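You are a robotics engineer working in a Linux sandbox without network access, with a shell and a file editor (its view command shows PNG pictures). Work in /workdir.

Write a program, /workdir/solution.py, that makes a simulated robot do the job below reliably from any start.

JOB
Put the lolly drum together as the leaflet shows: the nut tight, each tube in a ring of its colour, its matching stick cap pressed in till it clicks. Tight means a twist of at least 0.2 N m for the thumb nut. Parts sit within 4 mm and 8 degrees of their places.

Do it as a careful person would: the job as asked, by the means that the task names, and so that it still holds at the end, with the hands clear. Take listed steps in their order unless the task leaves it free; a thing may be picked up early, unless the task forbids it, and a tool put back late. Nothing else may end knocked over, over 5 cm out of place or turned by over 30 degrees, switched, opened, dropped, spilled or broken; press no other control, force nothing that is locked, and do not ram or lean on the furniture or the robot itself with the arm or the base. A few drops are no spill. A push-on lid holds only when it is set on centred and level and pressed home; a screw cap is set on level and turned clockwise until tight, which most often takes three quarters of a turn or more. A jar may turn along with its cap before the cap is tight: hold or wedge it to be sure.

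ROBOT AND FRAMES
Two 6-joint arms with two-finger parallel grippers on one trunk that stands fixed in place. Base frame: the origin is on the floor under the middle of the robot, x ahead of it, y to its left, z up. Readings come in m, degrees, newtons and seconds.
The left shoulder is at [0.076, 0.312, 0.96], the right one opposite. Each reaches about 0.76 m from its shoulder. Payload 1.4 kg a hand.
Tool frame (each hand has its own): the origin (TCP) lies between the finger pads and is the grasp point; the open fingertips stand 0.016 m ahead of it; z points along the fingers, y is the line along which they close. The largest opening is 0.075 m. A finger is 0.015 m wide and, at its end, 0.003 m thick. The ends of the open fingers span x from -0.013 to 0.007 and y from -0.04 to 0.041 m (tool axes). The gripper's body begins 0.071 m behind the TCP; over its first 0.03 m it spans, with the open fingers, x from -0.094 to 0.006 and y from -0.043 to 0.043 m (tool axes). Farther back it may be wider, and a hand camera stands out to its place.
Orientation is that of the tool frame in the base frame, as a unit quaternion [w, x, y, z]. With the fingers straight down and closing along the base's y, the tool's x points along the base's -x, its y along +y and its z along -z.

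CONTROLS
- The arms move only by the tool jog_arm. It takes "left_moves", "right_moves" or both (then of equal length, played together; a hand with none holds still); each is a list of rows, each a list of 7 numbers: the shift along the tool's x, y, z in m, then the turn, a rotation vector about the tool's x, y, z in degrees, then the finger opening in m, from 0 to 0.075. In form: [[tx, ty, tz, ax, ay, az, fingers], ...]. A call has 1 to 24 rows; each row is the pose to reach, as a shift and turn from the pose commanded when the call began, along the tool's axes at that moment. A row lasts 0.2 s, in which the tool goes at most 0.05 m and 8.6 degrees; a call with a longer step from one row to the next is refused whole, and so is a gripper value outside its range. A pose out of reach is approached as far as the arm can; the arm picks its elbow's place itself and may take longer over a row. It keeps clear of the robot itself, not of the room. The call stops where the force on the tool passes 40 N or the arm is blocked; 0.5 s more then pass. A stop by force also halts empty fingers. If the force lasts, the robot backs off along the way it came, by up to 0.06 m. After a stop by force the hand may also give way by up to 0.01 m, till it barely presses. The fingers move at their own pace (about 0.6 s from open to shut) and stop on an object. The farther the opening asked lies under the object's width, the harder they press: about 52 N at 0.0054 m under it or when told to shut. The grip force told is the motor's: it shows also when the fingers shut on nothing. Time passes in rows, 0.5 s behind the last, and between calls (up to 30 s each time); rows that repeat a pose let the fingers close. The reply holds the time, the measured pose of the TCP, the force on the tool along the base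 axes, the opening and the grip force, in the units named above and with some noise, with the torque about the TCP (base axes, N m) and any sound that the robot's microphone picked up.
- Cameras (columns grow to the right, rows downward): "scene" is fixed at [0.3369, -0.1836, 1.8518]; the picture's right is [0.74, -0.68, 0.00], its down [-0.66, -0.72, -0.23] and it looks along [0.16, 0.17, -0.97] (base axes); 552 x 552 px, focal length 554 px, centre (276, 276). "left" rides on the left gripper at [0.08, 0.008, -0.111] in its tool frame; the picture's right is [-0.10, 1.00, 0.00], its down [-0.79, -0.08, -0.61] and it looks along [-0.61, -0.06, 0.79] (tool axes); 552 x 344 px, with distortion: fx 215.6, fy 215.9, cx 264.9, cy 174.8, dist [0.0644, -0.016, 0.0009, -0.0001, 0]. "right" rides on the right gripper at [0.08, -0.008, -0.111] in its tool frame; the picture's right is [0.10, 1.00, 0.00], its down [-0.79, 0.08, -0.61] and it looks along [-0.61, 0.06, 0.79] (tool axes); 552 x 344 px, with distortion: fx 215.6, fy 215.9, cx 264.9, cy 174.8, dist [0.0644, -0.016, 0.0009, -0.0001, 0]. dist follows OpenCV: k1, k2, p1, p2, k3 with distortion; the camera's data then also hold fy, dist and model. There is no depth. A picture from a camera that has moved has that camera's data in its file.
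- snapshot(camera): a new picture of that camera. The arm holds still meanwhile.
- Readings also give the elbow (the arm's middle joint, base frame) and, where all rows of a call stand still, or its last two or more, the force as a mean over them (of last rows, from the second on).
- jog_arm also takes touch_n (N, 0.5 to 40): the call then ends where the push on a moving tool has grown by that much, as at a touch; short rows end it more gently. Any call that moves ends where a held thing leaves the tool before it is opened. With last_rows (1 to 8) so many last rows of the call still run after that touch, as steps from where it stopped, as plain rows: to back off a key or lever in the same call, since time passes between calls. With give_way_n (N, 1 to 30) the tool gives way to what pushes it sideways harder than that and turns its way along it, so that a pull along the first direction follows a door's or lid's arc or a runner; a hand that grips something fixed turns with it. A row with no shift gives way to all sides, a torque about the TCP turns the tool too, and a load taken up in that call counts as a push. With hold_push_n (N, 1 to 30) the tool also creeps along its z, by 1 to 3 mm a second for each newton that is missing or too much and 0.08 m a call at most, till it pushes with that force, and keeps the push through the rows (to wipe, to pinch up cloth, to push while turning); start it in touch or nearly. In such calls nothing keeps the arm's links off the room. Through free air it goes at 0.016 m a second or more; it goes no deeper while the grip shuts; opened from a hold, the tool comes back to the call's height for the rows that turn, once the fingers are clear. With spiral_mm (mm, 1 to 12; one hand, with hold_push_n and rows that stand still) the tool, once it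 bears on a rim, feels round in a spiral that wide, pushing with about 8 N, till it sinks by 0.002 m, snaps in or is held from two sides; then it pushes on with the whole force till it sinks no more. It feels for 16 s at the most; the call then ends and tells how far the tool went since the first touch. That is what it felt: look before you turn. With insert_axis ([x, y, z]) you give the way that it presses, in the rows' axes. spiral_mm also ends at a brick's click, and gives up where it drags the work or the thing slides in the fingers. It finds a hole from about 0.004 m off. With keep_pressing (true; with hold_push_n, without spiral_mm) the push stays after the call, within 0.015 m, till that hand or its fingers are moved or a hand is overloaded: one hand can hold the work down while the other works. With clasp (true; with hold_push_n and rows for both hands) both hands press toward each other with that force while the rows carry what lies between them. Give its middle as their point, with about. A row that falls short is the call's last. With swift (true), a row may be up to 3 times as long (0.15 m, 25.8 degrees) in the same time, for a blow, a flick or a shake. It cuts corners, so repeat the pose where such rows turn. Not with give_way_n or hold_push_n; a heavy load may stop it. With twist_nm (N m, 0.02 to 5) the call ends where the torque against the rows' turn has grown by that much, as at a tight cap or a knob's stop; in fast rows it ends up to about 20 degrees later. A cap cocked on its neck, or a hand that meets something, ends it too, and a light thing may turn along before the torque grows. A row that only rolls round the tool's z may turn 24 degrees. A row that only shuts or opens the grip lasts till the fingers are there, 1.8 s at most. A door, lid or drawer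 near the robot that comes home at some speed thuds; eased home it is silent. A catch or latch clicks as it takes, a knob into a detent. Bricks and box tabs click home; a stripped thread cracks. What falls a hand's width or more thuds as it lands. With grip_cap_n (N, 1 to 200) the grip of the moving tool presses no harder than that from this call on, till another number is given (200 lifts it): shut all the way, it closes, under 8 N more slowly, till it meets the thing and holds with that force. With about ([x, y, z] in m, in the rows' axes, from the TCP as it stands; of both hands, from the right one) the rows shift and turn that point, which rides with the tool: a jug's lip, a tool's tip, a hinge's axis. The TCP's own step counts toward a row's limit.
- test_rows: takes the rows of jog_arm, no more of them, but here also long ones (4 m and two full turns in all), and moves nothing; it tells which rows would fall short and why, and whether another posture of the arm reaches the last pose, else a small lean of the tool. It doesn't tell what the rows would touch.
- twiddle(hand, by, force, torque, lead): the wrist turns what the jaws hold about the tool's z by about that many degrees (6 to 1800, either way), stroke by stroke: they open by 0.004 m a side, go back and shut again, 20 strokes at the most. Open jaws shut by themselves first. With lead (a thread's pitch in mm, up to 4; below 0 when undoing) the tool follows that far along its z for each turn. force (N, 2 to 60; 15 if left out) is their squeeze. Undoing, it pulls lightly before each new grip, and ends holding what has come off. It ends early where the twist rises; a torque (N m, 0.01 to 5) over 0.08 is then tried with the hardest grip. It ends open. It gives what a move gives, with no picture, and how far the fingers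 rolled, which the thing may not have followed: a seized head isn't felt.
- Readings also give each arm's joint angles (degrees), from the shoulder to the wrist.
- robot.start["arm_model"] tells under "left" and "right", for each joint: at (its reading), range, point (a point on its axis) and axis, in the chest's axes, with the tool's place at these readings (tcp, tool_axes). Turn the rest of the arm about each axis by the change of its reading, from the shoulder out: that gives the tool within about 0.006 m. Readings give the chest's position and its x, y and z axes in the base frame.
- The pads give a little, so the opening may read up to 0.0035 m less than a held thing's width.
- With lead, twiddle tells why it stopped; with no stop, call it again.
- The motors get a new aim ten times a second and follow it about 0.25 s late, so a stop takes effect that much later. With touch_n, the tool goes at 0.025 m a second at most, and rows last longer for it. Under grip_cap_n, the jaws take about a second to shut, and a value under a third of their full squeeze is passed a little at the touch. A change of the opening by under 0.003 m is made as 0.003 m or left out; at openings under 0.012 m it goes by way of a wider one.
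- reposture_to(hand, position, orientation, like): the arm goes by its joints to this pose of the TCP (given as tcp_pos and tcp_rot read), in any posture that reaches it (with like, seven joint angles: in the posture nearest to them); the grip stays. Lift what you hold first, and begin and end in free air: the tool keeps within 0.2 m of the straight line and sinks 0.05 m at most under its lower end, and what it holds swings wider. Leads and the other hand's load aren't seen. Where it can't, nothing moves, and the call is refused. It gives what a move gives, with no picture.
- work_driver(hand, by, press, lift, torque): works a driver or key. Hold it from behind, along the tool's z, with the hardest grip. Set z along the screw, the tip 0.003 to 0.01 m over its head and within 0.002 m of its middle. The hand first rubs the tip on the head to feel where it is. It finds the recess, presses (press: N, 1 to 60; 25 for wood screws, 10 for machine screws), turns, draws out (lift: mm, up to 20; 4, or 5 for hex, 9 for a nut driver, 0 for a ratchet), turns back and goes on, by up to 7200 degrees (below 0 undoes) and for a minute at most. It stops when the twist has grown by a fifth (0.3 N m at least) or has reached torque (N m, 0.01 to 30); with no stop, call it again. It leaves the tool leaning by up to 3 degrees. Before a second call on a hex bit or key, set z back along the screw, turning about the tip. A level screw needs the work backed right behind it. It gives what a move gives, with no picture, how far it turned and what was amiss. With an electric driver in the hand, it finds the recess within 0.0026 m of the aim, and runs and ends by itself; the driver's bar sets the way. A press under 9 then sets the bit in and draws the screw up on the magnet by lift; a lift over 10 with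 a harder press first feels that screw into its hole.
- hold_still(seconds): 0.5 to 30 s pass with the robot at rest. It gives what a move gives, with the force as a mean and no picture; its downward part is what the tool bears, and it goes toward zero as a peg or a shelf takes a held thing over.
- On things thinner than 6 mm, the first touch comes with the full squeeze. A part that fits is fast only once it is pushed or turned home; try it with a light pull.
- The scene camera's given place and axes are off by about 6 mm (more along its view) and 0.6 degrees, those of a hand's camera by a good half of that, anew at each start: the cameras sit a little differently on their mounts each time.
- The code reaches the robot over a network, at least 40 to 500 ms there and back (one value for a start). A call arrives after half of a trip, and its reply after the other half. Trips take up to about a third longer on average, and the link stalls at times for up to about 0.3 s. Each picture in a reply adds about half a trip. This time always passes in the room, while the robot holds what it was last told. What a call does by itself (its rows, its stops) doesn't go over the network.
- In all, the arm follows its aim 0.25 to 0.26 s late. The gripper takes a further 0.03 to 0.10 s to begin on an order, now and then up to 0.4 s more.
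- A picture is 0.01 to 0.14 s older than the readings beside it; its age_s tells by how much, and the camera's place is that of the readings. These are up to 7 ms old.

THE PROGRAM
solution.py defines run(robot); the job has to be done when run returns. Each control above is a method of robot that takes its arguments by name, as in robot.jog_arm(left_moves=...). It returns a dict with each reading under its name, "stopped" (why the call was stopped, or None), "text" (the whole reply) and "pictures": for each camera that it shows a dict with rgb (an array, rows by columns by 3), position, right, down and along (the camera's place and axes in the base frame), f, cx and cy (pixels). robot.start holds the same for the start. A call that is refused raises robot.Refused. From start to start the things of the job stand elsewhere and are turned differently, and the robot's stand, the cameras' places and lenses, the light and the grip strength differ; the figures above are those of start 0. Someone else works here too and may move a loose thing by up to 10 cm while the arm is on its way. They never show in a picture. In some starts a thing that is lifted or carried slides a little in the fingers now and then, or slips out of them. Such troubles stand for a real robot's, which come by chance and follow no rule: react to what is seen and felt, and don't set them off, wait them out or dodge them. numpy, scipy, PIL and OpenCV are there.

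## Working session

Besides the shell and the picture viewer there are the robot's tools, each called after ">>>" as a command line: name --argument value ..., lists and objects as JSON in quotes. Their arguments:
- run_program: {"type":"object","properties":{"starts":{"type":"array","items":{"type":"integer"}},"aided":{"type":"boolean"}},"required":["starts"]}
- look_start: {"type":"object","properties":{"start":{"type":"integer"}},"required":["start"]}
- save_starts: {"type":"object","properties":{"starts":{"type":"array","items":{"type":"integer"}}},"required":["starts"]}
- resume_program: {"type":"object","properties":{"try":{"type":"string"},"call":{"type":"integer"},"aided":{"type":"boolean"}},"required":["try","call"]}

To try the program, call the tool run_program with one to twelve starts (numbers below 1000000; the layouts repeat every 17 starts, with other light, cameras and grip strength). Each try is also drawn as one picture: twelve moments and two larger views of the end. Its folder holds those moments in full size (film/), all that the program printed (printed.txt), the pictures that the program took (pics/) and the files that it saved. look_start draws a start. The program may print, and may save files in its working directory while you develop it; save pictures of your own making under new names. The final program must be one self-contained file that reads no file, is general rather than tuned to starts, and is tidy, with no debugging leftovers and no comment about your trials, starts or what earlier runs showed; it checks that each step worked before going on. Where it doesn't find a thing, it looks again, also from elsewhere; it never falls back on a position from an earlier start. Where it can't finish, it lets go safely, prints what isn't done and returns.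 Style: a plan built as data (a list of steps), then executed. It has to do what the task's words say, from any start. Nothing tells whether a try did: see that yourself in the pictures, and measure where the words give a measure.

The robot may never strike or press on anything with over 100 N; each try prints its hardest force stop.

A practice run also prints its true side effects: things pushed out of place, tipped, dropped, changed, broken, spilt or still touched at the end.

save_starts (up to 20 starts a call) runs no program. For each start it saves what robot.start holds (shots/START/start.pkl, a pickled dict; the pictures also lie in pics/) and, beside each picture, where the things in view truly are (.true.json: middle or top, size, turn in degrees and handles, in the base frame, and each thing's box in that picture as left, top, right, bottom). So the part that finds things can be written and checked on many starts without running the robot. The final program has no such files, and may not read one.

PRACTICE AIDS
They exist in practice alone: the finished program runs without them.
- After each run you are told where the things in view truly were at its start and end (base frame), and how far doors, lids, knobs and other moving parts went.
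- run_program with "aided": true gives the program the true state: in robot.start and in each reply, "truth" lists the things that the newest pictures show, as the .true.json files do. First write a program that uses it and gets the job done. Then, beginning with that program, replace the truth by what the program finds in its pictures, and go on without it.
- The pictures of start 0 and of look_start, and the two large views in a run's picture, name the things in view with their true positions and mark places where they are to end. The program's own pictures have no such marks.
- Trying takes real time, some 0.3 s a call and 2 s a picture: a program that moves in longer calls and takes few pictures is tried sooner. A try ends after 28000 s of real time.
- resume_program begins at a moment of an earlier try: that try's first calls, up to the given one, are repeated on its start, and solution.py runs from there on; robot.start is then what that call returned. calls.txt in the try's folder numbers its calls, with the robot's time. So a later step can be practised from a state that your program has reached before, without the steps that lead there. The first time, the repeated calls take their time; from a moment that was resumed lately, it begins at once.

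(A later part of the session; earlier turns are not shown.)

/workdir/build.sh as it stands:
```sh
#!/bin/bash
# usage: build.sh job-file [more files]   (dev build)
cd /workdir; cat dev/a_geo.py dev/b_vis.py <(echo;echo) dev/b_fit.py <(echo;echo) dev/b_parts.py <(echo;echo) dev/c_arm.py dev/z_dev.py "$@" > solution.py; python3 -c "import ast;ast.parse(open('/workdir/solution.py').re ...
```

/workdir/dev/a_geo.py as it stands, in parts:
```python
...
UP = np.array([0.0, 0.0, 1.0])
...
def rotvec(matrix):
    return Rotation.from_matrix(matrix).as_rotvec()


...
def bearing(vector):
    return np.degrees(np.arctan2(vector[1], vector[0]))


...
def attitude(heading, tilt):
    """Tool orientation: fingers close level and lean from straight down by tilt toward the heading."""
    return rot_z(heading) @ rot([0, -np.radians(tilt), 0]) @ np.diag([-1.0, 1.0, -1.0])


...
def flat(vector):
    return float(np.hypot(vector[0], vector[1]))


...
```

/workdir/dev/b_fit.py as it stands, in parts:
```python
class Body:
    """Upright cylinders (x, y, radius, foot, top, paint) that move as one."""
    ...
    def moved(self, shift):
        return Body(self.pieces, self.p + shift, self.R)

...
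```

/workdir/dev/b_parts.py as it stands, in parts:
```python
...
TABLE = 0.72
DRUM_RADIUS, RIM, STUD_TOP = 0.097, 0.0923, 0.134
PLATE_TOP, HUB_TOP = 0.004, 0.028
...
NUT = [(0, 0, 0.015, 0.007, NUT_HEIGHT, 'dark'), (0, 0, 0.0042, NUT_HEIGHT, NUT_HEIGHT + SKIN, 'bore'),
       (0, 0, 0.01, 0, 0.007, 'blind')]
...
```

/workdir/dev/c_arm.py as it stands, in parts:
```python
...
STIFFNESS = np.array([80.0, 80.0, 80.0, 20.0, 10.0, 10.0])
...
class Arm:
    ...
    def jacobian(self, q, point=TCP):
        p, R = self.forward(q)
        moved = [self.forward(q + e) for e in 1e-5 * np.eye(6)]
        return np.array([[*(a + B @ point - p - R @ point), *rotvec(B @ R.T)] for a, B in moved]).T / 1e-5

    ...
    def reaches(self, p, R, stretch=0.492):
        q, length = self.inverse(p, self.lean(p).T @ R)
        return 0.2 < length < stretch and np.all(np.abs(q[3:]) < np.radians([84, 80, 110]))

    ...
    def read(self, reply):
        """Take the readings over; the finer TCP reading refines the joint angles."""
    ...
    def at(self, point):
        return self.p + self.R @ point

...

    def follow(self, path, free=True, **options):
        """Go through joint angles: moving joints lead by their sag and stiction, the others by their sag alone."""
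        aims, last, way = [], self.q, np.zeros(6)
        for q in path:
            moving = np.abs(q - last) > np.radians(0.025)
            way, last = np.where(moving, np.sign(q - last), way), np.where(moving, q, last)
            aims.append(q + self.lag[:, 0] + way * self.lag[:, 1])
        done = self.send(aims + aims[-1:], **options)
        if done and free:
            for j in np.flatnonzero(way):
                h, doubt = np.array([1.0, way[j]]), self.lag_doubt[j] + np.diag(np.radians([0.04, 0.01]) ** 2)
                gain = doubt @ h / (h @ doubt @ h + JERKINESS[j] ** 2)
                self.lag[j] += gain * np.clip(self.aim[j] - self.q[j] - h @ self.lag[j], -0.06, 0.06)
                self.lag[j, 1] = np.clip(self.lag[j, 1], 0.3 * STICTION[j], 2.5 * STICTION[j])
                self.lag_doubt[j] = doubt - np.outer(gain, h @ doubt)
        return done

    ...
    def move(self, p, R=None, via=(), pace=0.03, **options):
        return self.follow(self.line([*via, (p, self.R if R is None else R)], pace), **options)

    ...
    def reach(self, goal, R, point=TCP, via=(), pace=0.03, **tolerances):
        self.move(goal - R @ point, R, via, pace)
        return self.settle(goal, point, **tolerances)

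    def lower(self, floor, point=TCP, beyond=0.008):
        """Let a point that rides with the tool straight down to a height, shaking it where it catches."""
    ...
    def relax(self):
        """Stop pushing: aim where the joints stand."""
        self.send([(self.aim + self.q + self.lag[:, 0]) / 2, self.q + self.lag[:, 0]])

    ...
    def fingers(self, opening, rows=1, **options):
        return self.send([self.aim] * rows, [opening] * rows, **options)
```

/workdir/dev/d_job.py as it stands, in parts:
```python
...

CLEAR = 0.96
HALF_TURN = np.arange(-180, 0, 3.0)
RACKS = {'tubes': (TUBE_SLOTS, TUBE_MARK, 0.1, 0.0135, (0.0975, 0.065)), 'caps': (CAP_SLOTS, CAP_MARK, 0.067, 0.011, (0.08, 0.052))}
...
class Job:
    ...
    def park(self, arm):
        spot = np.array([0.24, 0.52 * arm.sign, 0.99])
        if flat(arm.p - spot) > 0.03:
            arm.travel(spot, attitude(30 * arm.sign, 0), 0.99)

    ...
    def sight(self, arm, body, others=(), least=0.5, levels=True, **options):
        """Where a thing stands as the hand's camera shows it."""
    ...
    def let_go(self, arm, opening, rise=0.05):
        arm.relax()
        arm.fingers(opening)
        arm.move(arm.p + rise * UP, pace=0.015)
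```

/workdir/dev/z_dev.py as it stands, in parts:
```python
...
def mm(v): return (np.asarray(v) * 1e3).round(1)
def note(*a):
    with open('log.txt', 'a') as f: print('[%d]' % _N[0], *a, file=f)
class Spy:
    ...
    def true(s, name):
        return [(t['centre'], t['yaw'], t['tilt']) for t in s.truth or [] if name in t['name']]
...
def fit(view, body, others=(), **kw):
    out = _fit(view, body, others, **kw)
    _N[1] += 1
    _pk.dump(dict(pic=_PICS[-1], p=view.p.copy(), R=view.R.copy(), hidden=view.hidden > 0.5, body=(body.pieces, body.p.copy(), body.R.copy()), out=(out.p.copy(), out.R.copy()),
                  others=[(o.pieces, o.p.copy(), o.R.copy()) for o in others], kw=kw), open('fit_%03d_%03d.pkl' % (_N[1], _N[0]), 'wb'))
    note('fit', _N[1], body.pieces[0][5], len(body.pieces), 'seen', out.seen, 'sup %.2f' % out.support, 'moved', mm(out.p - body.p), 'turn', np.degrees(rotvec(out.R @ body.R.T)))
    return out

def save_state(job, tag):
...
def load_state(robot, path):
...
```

View /workdir/tmp/b.png

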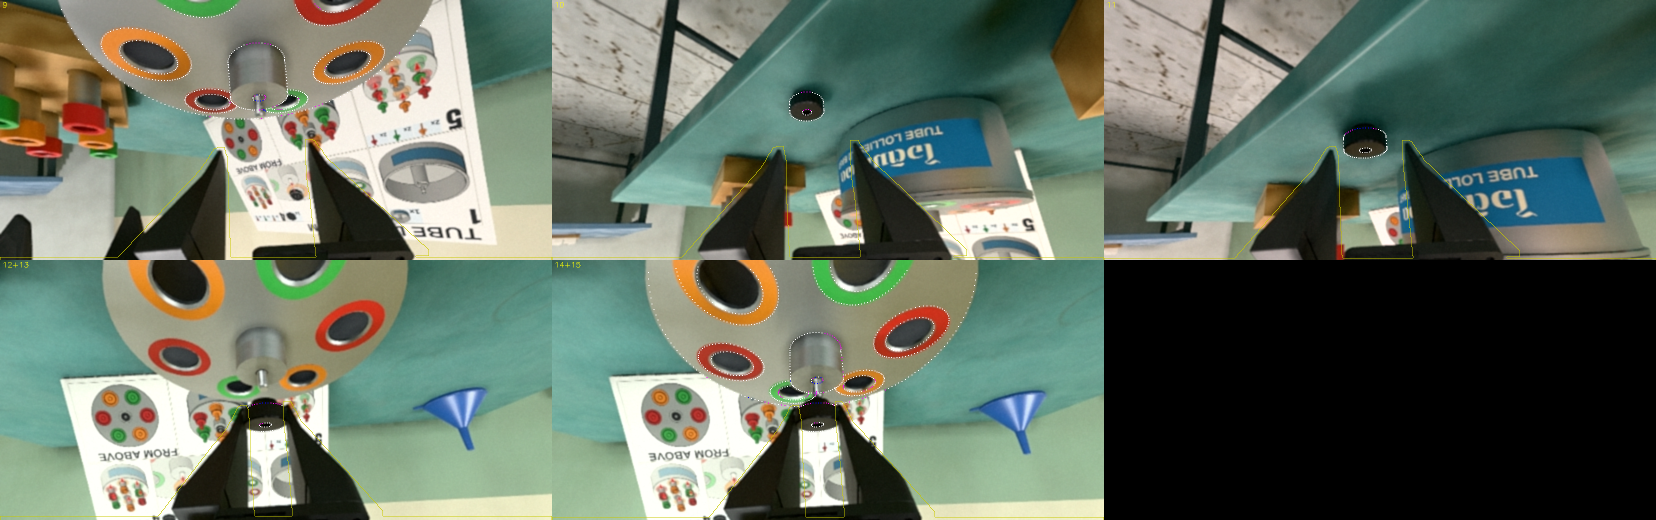

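```bash
cd /workdir
python3 - <<'EOF'
s=open('/workdir/dev/d_job.py').read()
s+='''
    # The nut.

    def berth(self):
        """Where the drum is best worked on: near both arms, and reached without touching a rack."""
        start, best = self.things['drum'].p, (np.inf, None)
        for x in np.arange(0.47, start[0] + 0.005, 0.005):
            for y in np.arange(-0.06, 0.16, 0.005):
                path = np.linspace(start, (x, y, TABLE), 12)[3:]
                gap = min(np.linalg.norm(np.maximum(np.abs((path - self.things[name].p) @ self.things[name].R)[:, :2] - half, 0), axis=1).min()
                          for name, (*_, half) in RACKS.items()) - DRUM_RADIUS
                cost = max(flat(path[-1] - arm.base) for arm in (self.left, self.right)) + 6 * max(0.02 - gap, 0.0)
                best = min(best, (cost, path[-1], gap), key=lambda option: option[0])
        note('berth', mm(best[1]), mm(best[2]))  #DEV
        return best[1]

    def pull_drum(self, plate, heading, tilt):
        arm, shift = self.left, self.berth() - self.things['drum'].p
        R, grip = attitude(heading, tilt), np.array([0, 0, HUB_TOP - 0.003])
        arm.fingers(0.06)
        arm.reach(plate.at(grip), R, pace=0.008, across=0.002)
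        arm.fingers(0.0)
        note('hub', arm.opening, mm(arm.p - plate.at(grip)))  #DEV
        start, goal = arm.p.copy(), arm.p + shift
        for _ in range(3):
            way = (goal - arm.p) * (1, 1, 0)
            if flat(way) < 0.006:
                break
            arm.move(goal, R, pace=0.012, free=False, pull=PULL * way / flat(way))
            note('pulled', mm(arm.p - goal), arm.force, np.degrees(rotvec(arm.R @ R.T)))  #DEV
            arm.relax()
            note('relaxed', mm(arm.p - goal), arm.force, np.degrees(rotvec(arm.R @ R.T)))  #DEV
        shift = (arm.p - start) * (1, 1, 0)
        self.let_go(arm, 0.06, 0.07)
        for name in ('drum', 'plate'):
            self.things[name] = self.things[name].moved(shift)
        return plate.moved(shift)

    def sweep(self, spot):
        """The tilt and the headings, clockwise, of the longest stroke round a spot."""
        arm, options = self.left, []
        ahead = bearing(spot - arm.base)
        for tilt in range(6, 50, 2):
            ends = []
            for way in (1, -1):
                turn = 0
                while turn < 80 and all(arm.reaches(spot + rise * UP, attitude(ahead + way * (turn + 5), tilt), 0.488) for rise in (0, 0.02)):
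                    turn += 5
                ends.append(ahead + way * turn)
            options.append((ends[0] - ends[1] - 0.5 * tilt, tilt, *ends))
        note('sweep', np.round(max(options)))  #DEV
        return max(options)[1:]
'''
s=s.replace("CLEAR = 0.96","CLEAR = 0.96\nPULL = 6.0")
open('/workdir/dev/d_job.py','w').write(s)
s=open('/workdir/dev/c_arm.py').read()
s=s.replace("def follow(self, path, free=True, **options):","def follow(self, path, free=True, pull=None, **options):")
s=s.replace("""            aims.append(q + self.lag[:, 0] + way * self.lag[:, 1])
""","""            aims.append(q + self.lag[:, 0] + way * self.lag[:, 1])
            if pull is not None:
                aims[-1] += min(len(aims) / 3, 1) * pull @ self.jacobian(q)[:3] / STIFFNESS
""")
open('/workdir/dev/c_arm.py','w').write(s)
EOF
cat > dev/e9.py <<'EOF'
def run(robot):
    robot = Spy(robot); job = load_state(robot, '/workdir/runs/012_start7/state_nut.pkl')
    L, Rt, held, plate = job.left, job.right, job.held, job.plate_l
    stud = plate.at((0, 0, STUD_TOP - RIM))
    L.lower(stud[2] - 0.007, held.p); job.done.add('nut')
    L.relax(); L.fingers(0.06); job.park(Rt)
    plate = job.pull_drum(plate, job.ahead + 30, job.tilt)
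    top = plate.at((0, 0, HUB_TOP + 0.007))
    tilt, first, last = job.sweep(top + 0.018 * UP)
    R = attitude(first, tilt); L.grip = 0.05
    L.move(top + 0.045 * UP, R)
    plate, v = job.sight(L, plate, [Body(NUT, top)], slide=30); note('plate', mm(plate.p), robot.true('plate'))
    knurl = np.array([-0.001, 0, 0.008]); job.plate_l = plate; job.sw = (tilt, first, last)
    save_state(job, 'screw')
    heads = np.linspace(first, last, 9); total = 0
    for stroke in range(24):
        if stroke % 3 == 0:
            if stroke: plate, v = job.sight(L, plate, [nut], slide=10)
            nut = fit(v, Body(NUT, plate.at((0, 0, HUB_TOP + 0.004))), shift=(.0005, .0005, .004), tilt=.1, yaw=.01)
            note('nut gap', mm(nut.p - plate.at((0, 0, HUB_TOP))), plate.yaw, robot.true('nut'), robot.true('lolly drum'))
        spot = plate.at((0, 0, 0)) * (1, 1, 0) + (nut.p[2] + 0.0115) * UP
        poses = [(spot - attitude(h, tilt) @ knurl, attitude(h, tilt)) for h in heads]
        L.reach(spot, poses[0][1], knurl, pace=0.01, across=0.002, height=0.0015)
        L.fingers(0.0); e0 = L.at(knurl) - spot; o = L.opening
        ok = L.move(*poses[-1], via=poses[1:-1], pace=0.04, free=False, twist_nm=0.3)
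        note('stroke', stroke, mm(e0), o, mm(L.at(knurl) - spot), np.degrees(rotvec(L.R @ poses[-1][1].T)), L.force, L.torque * 100)
        if not ok:
            note(L.reply['text'][:700]); r = robot.hold_still(seconds=1); L.read(r); note(L.torque * 100)
        L.relax(); L.fingers(0.05)
        now = bearing(-L.R[:, 0]); back = [p for p, h in zip(poses, heads) if h > now + 5][::-1]
        if back: L.move(*back[-1], via=back[:-1], pace=0.05)
        if not ok and stroke > 8:
            total += 1
            if total == 3: break
    L.move(L.p + 0.03 * UP); plate, v = job.sight(L, plate, [nut], slide=10); note(plate.yaw, robot.true('nut'), robot.true('lolly drum'))
    job.plate_l = plate; save_state(job, 'tight')
EOF
./build.sh dev/d_job.py dev/e9.py; sed -n '66,68p' runs/012_start7/calls.txt
```

```text
66 86.9 s jog_arm
67 86.9 s snapshot
68 89.3 s jog_arm
```

>>> resume_program --try "012_start7" --call 67 --aided true

```text
start 7: the program ran to its end; ended at 499 s after 179 calls; force stops 1, the hardest at 40 N; side effects: none; picture: runs/013_start7/film.png
truly, at the start (base frame, m): lolly drum middle [0.589, 0.055, 0.787], turned -84.0 degrees; drum plate middle [0.664, 0.293, 0.734], turned -89.0 degrees; red lolly tube middle [0.531, -0.14, 0.774], turned -71.0 degrees; green lolly tube middle [0.471, -0.16, 0.774], turned -71.0 degrees; orange lolly tube middle [0.552, -0.2, 0.774], turned -71.0 degrees; red lolly tube middle [0.512, -0.281, 0.774], turned -71.0 degrees; green lolly tube middle [0.572, -0.261, 0.774], turned -71.0 degrees; orange lolly tube middle [0.491, -0.221, 0.774], turned -71.0 degrees; thumb nut middle [0.424, 0.028, 0.728], turned -70.0 degrees; red stick cap middle [0.441, 0.219, 0.771], turned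 -100.0 degrees; green stick cap middle [0.496, 0.21, 0.771], turned -100.0 degrees; orange stick cap middle [0.46, 0.326, 0.771], turned -100.0 degrees; red stick cap middle [0.506, 0.263, 0.771], turned -100.0 degrees; green stick cap middle [0.45, 0.273, 0.771], turned -100.0 degrees; orange stick cap middle [0.515, 0.316, 0.771], turned -100.0 degrees; stick holder middle [0.478, 0.268, 0.747], turned -100.0 degrees
truly, at the end (base frame, m): lolly drum middle [0.493, 0.019, 0.787], turned -80.0 degrees; drum plate middle [0.493, 0.019, 0.826], turned -79.0 degrees; red lolly tube middle [0.531, -0.14, 0.774], turned -71.0 degrees; green lolly tube middle [0.471, -0.16, 0.774], turned -71.0 degrees; orange lolly tube middle [0.552, -0.2, 0.774], turned -71.0 degrees; red lolly tube middle [0.512, -0.281, 0.774], turned -71.0 degrees; green lolly tube middle [0.572, -0.261, 0.774], turned -71.0 degrees; orange lolly tube middle [0.491, -0.221, 0.774], turned -71.0 degrees; thumb nut middle [0.493, 0.019, 0.848], turned -37.0 degrees; red stick cap middle [0.441, 0.219, 0.771], turned -100.0 degrees; green stick cap middle [0.496, 0.21, 0.771], turned -100.0 degrees; orange stick cap middle [0.46, 0.326, 0.771], turned -100.0 degrees; red stick cap middle [0.506, 0.263, 0.771], turned -100.0 degrees; green stick cap middle [0.45, 0.273, 0.771], turned -100.0 degrees; orange stick cap middle [0.515, 0.316, 0.771], turned -100.0 degrees; tube holder middle [0.521, -0.211, 0.74], turned -71.0 degrees
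```

```bash
cd /workdir; cat runs/013_start7/log.txt | grep -v ' fit ' | cut -c1-420
```

```text
[68] lowered -1.5 [ 3.4 -2.6  4.6]
[72] berth [470.  15. 720.] 24.2
[78] hub 0.0376 [ 0.2  0.1 -0.2]
[79] pulled [17.   3.5  1.5] [12.6 -0.5 -2.2] [-0.4 -3.   1.1]
[80] relaxed [19.6  7.5  1.1] [ 0.   1.9 -1.9] [ 0.2 -3.3  1.5]
[81] pulled [16.7  3.8  1.3] [12.2  0.3 -4. ] [-0.5 -2.9  1.2]
[82] relaxed [19.3  7.5  1.1] [-0.1  1.6 -3.4] [-0.  -3.3  1.8]
[83] pulled [16.7  3.8  1.3] [12.6 -0.4 -3.7] [-0.6 -2.9  1.2]
[84] relaxed [19.5  7.5  0.9] [ 0.9  0.3 -0.1] [-0.1 -3.4  1.7]
[87] sweep [ 127.   46.   42. -108.]
[89] plate [493.2  14.5 818. ] [([0.496, 0.024, 0.826], -76.0, 0)]
[89] STATE screw
[89] nut gap [0.1 0.  6.9] -74.86198616210245 [([0.497, 0.024, 0.855], -19.0, 0)] [([0.497, 0.024, 0.787], -76.0, 0)]
[93] stroke 0 [ 1.1  1.3 -2.2] 0.0277 [ 1.   5.8 -3.4] [1.3 1.5 1.6] [ 2.  -1.2  0.1] [22. 47.  1.]
[102] stroke 1 [-0.5  0.8 -1.4] 0.0277 [ 1.8  8.7 -3. ] [1.5 0.9 1.9] [-6.8  1.9  0. ] [12. 35.  5.]
[110] stroke 2 [0.1 0.8 0.8] 0.0289 [ 1.3  7.6 -1.9] [1.3 1.3 2. ] [-6.3  2.6  0.1] [ 7. 43. 13.]
[115] nut gap [0.1 0.  4.3] -74.87612767088353 [([0.497, 0.024, 0.854], -101.0, 0)] [([0.497, 0.024, 0.787], -76.0, 0)]
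[119] stroke 3 [-0.  -0.2 -0.1] 0.0289 [ 1.7  7.7 -3. ] [1.4 1.6 2.7] [-5.7  0.8 -0.3] [32. 57.  8.]
[126] STOP stopped in row 17 (left hand): the torque grew by the amount asked; the commanded pose is now the measured one
[126] stroke 4 [ 0.2 -0.2  1.2] 0.027 [-1.8  5.5  4.9] [ 0.5  1.2 86. ] [ 1.1 -0.9 -0.4] [27. 23. -2.]
[126] t: 222.7
left_tcp_pos: [0.4851, 0.0226, 0.8717]
left_tcp_rot: [0.402, 0.168, 0.894, -0.103]
left_contact_force: [1.1, -0.9, -0.4]
left_wrist_torque: [0.27, 0.23, -0.02]
left_opening: 0.027
left_grasp_force: 54.2
left_joint angles: [34.6, 27.2, 0.0, 108.0, -3.8, 97.3, 10.1]
left_elbow: [0.176, 0.2198, 1.195]
right_tcp_pos: [0.2407, -0.5227, 0.99]
right_tcp_rot: [0.012, 0.262, 0.965, 0.0]
right_contact_force: [1.7, -0.8, 0.5]
right_wrist_torque: [-0.03, -0.02, 0.01]
right_opening: 0.0749
right_grasp_force: 0.1
right_joint angles: [-48.6, 11.2, 0.0, 89.7, 77.9, 89.3, -18.2]
right_elbow: [0.1068, -0.3541, 1.2189]
left joints allow a turn about the tool's z of: [130.0, -110.0]
chest position: [0.
[127] [-10.  10.  -6.]
[134] stroke 5 [-0.3  0.1  0.6] 0.0289 [ 2.5  9.3 -1.3] [1.7 1.2 2.8] [-5.6  2.7 -0.5] [ 5. 50. 12.]
[139] nut gap [0.  0.1 3.5] -74.90110133707314 [([0.497, 0.024, 0.853], -101.0, 0)] [([0.497, 0.024, 0.787], -76.0, 0)]
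[150] stroke 6 [-0.6  0.3  0.9] 0.0289 [ 2.   9.  -0.4] [1.5 1.6 2.9] [-5.   2.6 -0.1] [25. 54.  6.]
[159] STOP stopped in row 18 (left hand): the torque grew by the amount asked; the commanded pose is now the measured one
[159] stroke 7 [-0.4 -0.  -0.4] 0.027 [-2.5  6.   4.3] [ 0.8  0.5 83.1] [ 0.3  0.7 -1. ] [  5.  -1. -11.]
[159] t: 291.3
left_tcp_pos: [0.4845, 0.0226, 0.8703]
left_tcp_rot: [0.401, 0.192, 0.889, -0.107]
left_contact_force: [0.3, 0.7, -1.0]
left_wrist_torque: [0.05, -0.01, -0.11]
left_opening: 0.027
left_grasp_force: 54.1
left_joint angles: [34.3, 27.3, 0.0, 108.5, -4.5, 95.4, 7.4]
left_elbow: [0.1759, 0.2208, 1.1951]
right_tcp_pos: [0.2405, -0.5227, 0.99]
right_tcp_rot: [0.012, 0.262, 0.965, 0.0]
right_contact_force: [-0.5, 0.9, -0.1]
right_wrist_torque: [0.02, 0.02, 0.0]
right_opening: 0.0749
right_grasp_force: 0.0
right_joint angles: [-48.6, 11.2, 0.0, 89.8, 77.9, 89.3, -18.2]
right_elbow: [0.1068, -0.3541, 1.2189]
left joints allow a turn about the tool's z of: [130.0, -110.0]
chest position: [-0.
[160] [-1.  8. -4.]
[167] stroke 8 [ 0.2  0.9 -0.1] 0.0289 [ 1.5  8.  -1.8] [1.  1.6 2.9] [-5.2  1.4 -0.3] [12. 68. 12.]
[172] nut gap [0.  0.1 2.3] -74.89735152654579 [([0.497, 0.024, 0.851], -103.0, 0)] [([0.497, 0.024, 0.787], -76.0, 0)]
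[177] stroke 9 [-0.7  0.9  0.2] 0.0289 [ 1.5  8.7 -1.3] [1.3 1.3 3. ] [-4.   1.1  0.3] [20. 59. 11.]
[185] stroke 10 [0.  0.3 1. ] 0.027 [ 1.4  8.1 -1.5] [1.3 1.7 2.8] [-5.7  2.  -0.6] [23. 73.  7.]
[193] stroke 11 [-0.   1.2 -0.2] 0.0285 [ 1.4  8.4 -1.6] [1.1 1.4 2.7] [-6.2  3.3 -0.6] [ 2. 54.  1.]
[198] nut gap [0.  0.1 0.7] -74.92199863345631 [([0.497, 0.024, 0.85], 177.0, 0)] [([0.497, 0.024, 0.787], -76.0, 0)]
[202] stroke 12 [-0.3  0.8  1.4] 0.0289 [ 1.5  9.  -0.7] [1.1 1.6 2.7] [-4.3  2.4  0.4] [15. 73. 12.]
[210] stroke 13 [-0.1  0.5  0.5] 0.0285 [ 1.4  8.4 -2.1] [1.2 1.4 2.8] [-4.8  1.9 -0.2] [21. 71.  9.]
[218] stroke 14 [-0.2  0.6 -0.4] 0.027 [ 1.5  8.  -1.8] [1.2 1.4 3.1] [-3.6  2.6 -0.1] [20. 73.  8.]
[223] nut gap [ 0.   0.  -0.8] -74.89195710197461 [([0.497, 0.024, 0.848], 97.0, 0)] [([0.497, 0.024, 0.787], -76.0, 0)]
[226] STOP stopped in row 15 (left hand): the torque grew by the amount asked; the commanded pose is now the measured one
[226] stroke 15 [-0.   0.7 -1.3] 0.0346 [-2.3  3.1  4.9] [-0.1  0.3 93.4] [ 0.6  0.6 -0.9] [19. 31. -6.]
[226] t: 462.3
left_tcp_pos: [0.4844, 0.0189, 0.8664]
left_tcp_rot: [0.411, 0.109, 0.902, -0.078]
left_contact_force: [0.6, 0.6, -0.9]
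left_wrist_torque: [0.19, 0.31, -0.06]
left_opening: 0.027
left_grasp_force: 53.9
left_joint angles: [36.9, 28.6, 0.0, 107.3, -3.7, 104.6, 16.6]
left_elbow: [0.1768, 0.2119, 1.192]
right_tcp_pos: [0.2404, -0.5227, 0.99]
right_tcp_rot: [0.012, 0.263, 0.965, -0.001]
right_contact_force: [0.7, -0.1, 1.0]
right_wrist_torque: [0.0, 0.02, 0.01]
right_opening: 0.0749
right_grasp_force: 0.1
right_joint angles: [-48.6, 11.2, 0.0, 89.8, 77.9, 89.4, -18.2]
right_elbow: [0.1068, -0.3541, 1.2189]
left joints allow a turn about the tool's z of: [140.0, -100.0]
chest position: [0
[227] [13. 12. -4.]
[232] STOP stopped in row 1 (left hand): the force on the tool passed its limit at 40 N (the readings are from after the stop); the commanded pose is now the measured one
[232] EXTRA {'stops so far': '1, the hardest at 40 N'}
[233] STOP stopped in row 24 (left hand): the torque grew by the amount asked; the commanded pose is now the measured one
[233] EXTRA {'stops so far': '1, the hardest at 40 N'}
[233] stroke 16 [0.9 0.3 0.1] 0.0281 [-2.1  5.5  4.1] [ 0.4  0.6 60.4] [0.5 1.  3.5] [ 12.  17. -22.]
[233] t: 479.7
left_tcp_pos: [0.4866, 0.0243, 0.8657]
left_tcp_rot: [0.383, 0.367, 0.83, -0.176]
left_contact_force: [0.5, 1.0, 3.5]
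left_wrist_torque: [0.12, 0.17, -0.22]
left_opening: 0.027
left_grasp_force: 53.6
left_joint angles: [29.1, 28.6, 0.0, 107.7, -4.4, 75.2, -12.0]
left_elbow: [0.188, 0.2291, 1.192]
right_tcp_pos: [0.2404, -0.5227, 0.99]
right_tcp_rot: [0.012, 0.263, 0.965, -0.001]
right_contact_force: [0.5, 0.4, -0.8]
right_wrist_torque: [0.0, -0.02, 0.0]
right_opening: 0.0749
right_grasp_force: 0.0
right_joint angles: [-48.6, 11.2, 0.0, 89.8, 77.9, 89.4, -18.2]
right_elbow: [0.1068, -0.3541, 1.2189]
left joints allow a turn about the tool's z of: [110.0, -130.0]
chest position: [-0.0
[234] EXTRA {'stops so far': '1, the hardest at 40 N'}
[234] [ 5. -2. -8.]
[235] EXTRA {'stops so far': '1, the hardest at 40 N'}
[236] EXTRA {'stops so far': '1, the hardest at 40 N'}
[237] EXTRA {'stops so far': '1, the hardest at 40 N'}
[238] EXTRA {'stops so far': '1, the hardest at 40 N'}
[239] EXTRA {'stops so far': '1, the hardest at 40 N'}
[240] STOP stopped in row 5 (left hand): the torque grew by the amount asked; the commanded pose is now the measured one
[240] EXTRA {'stops so far': '1, the hardest at 40 N'}
[240] stroke 17 [ 0.6 -0.2  1.1] 0.0274 [-2.  -1.9  1. ] [  0.1   1.3 141.3] [-3.9  6.5  0.4] [ -8. -29. -30.]
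[240] t: 492.7
left_tcp_pos: [0.4855, 0.0087, 0.8626]
left_tcp_rot: [0.382, -0.276, 0.879, 0.072]
left_contact_force: [-3.9, 6.5, 0.4]
left_wrist_torque: [-0.08, -0.29, -0.3]
left_opening: 0.027
left_grasp_force: 54.3
left_joint angles: [43.6, 45.9, 0.0, 72.4, 43.9, 132.9, 71.5]
left_elbow: [0.2119, 0.155, 1.1441]
right_tcp_pos: [0.2404, -0.5227, 0.99]
right_tcp_rot: [0.012, 0.263, 0.965, -0.001]
right_contact_force: [-0.1, -1.2, 0.2]
right_wrist_torque: [-0.02, 0.06, 0.01]
right_opening: 0.0749
right_grasp_force: 0.0
right_joint angles: [-48.6, 11.2, 0.0, 89.8, 77.9, 89.4, -18.2]
right_elbow: [0.1068, -0.3541, 1.2189]
left joints allow a turn about the tool's z of: [200.0, -40.0]
chest position: 
[241] EXTRA {'stops so far': '1, the hardest at 40 N'}
[241] [-12. -28. -28.]
[242] EXTRA {'stops so far': '1, the hardest at 40 N'}
[243] EXTRA {'stops so far': '1, the hardest at 40 N'}
[244] EXTRA {'stops so far': '1, the hardest at 40 N'}
[245] EXTRA {'stops so far': '1, the hardest at 40 N'}
[246] -77.73571178006343 [([0.493, 0.019, 0.848], -37.0, 0)] [([0.493, 0.019, 0.787], -80.0, 0)]
[246] STATE tight
```

View /workdir/runs/013_start7/film.png

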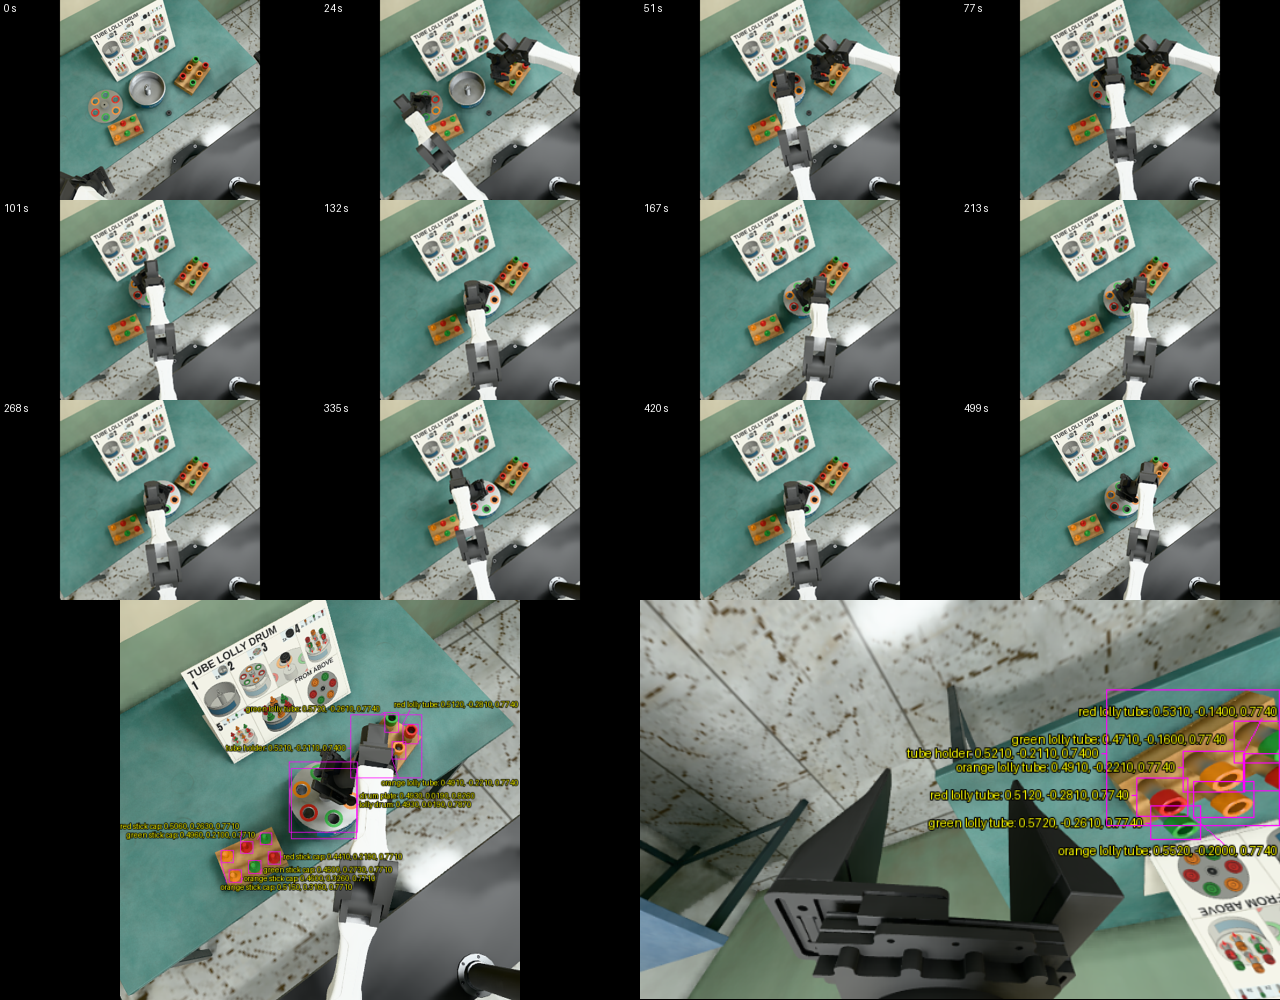

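```bash
cd /workdir && ls dev runs tmp && cat build.sh && wc -l dev/*.py
```

```text
dev:
a_geo.py
b_fit.py
b_parts.py
b_vis.py
base0.py
c_arm.py
d_job.py
dbg.py
e1.py
e2.py
e3.py
e4.py
e5.py
e6.py
e7.py
e8.py
e9.py
vis.py
z_dev.py

runs:
002_start1
003_start0
004_start0
005_start0
005_start10
005_start5
006_start6
007_start7
008_start7
011_start7
012_start7
013_start7

tmp:
a.png
b.png
c.png
crop.py
d.png
drumitems.pkl
f1.py
f2.py
f3.py
k1.py
kin.py
lib.py
mont.py
r1.py
r2.py
s1.py
show.py
t.py
top0.png
top4.png
top8.png
v1.py
v2.py
v3.py
#!/bin/bash
# usage: build.sh job-file [more files]   (dev build)
cd /workdir; cat dev/a_geo.py dev/b_vis.py <(echo;echo) dev/b_fit.py <(echo;echo) dev/b_parts.py <(echo;echo) dev/c_arm.py dev/z_dev.py "$@" > solution.py; python3 -c "import ast;ast.parse(open('/workdir/solution.py').read())"
   61 dev/a_geo.py
  164 dev/b_fit.py
   97 dev/b_parts.py
   69 dev/b_vis.py
   32 dev/base0.py
  285 dev/c_arm.py
  224 dev/d_job.py
   50 dev/dbg.py
   21 dev/e1.py
   22 dev/e2.py
   25 dev/e3.py
   33 dev/e4.py
   25 dev/e5.py
   20 dev/e6.py
   66 dev/e7.py
   46 dev/e8.py
   36 dev/e9.py
  240 dev/vis.py
   55 dev/z_dev.py
 1571 total
```

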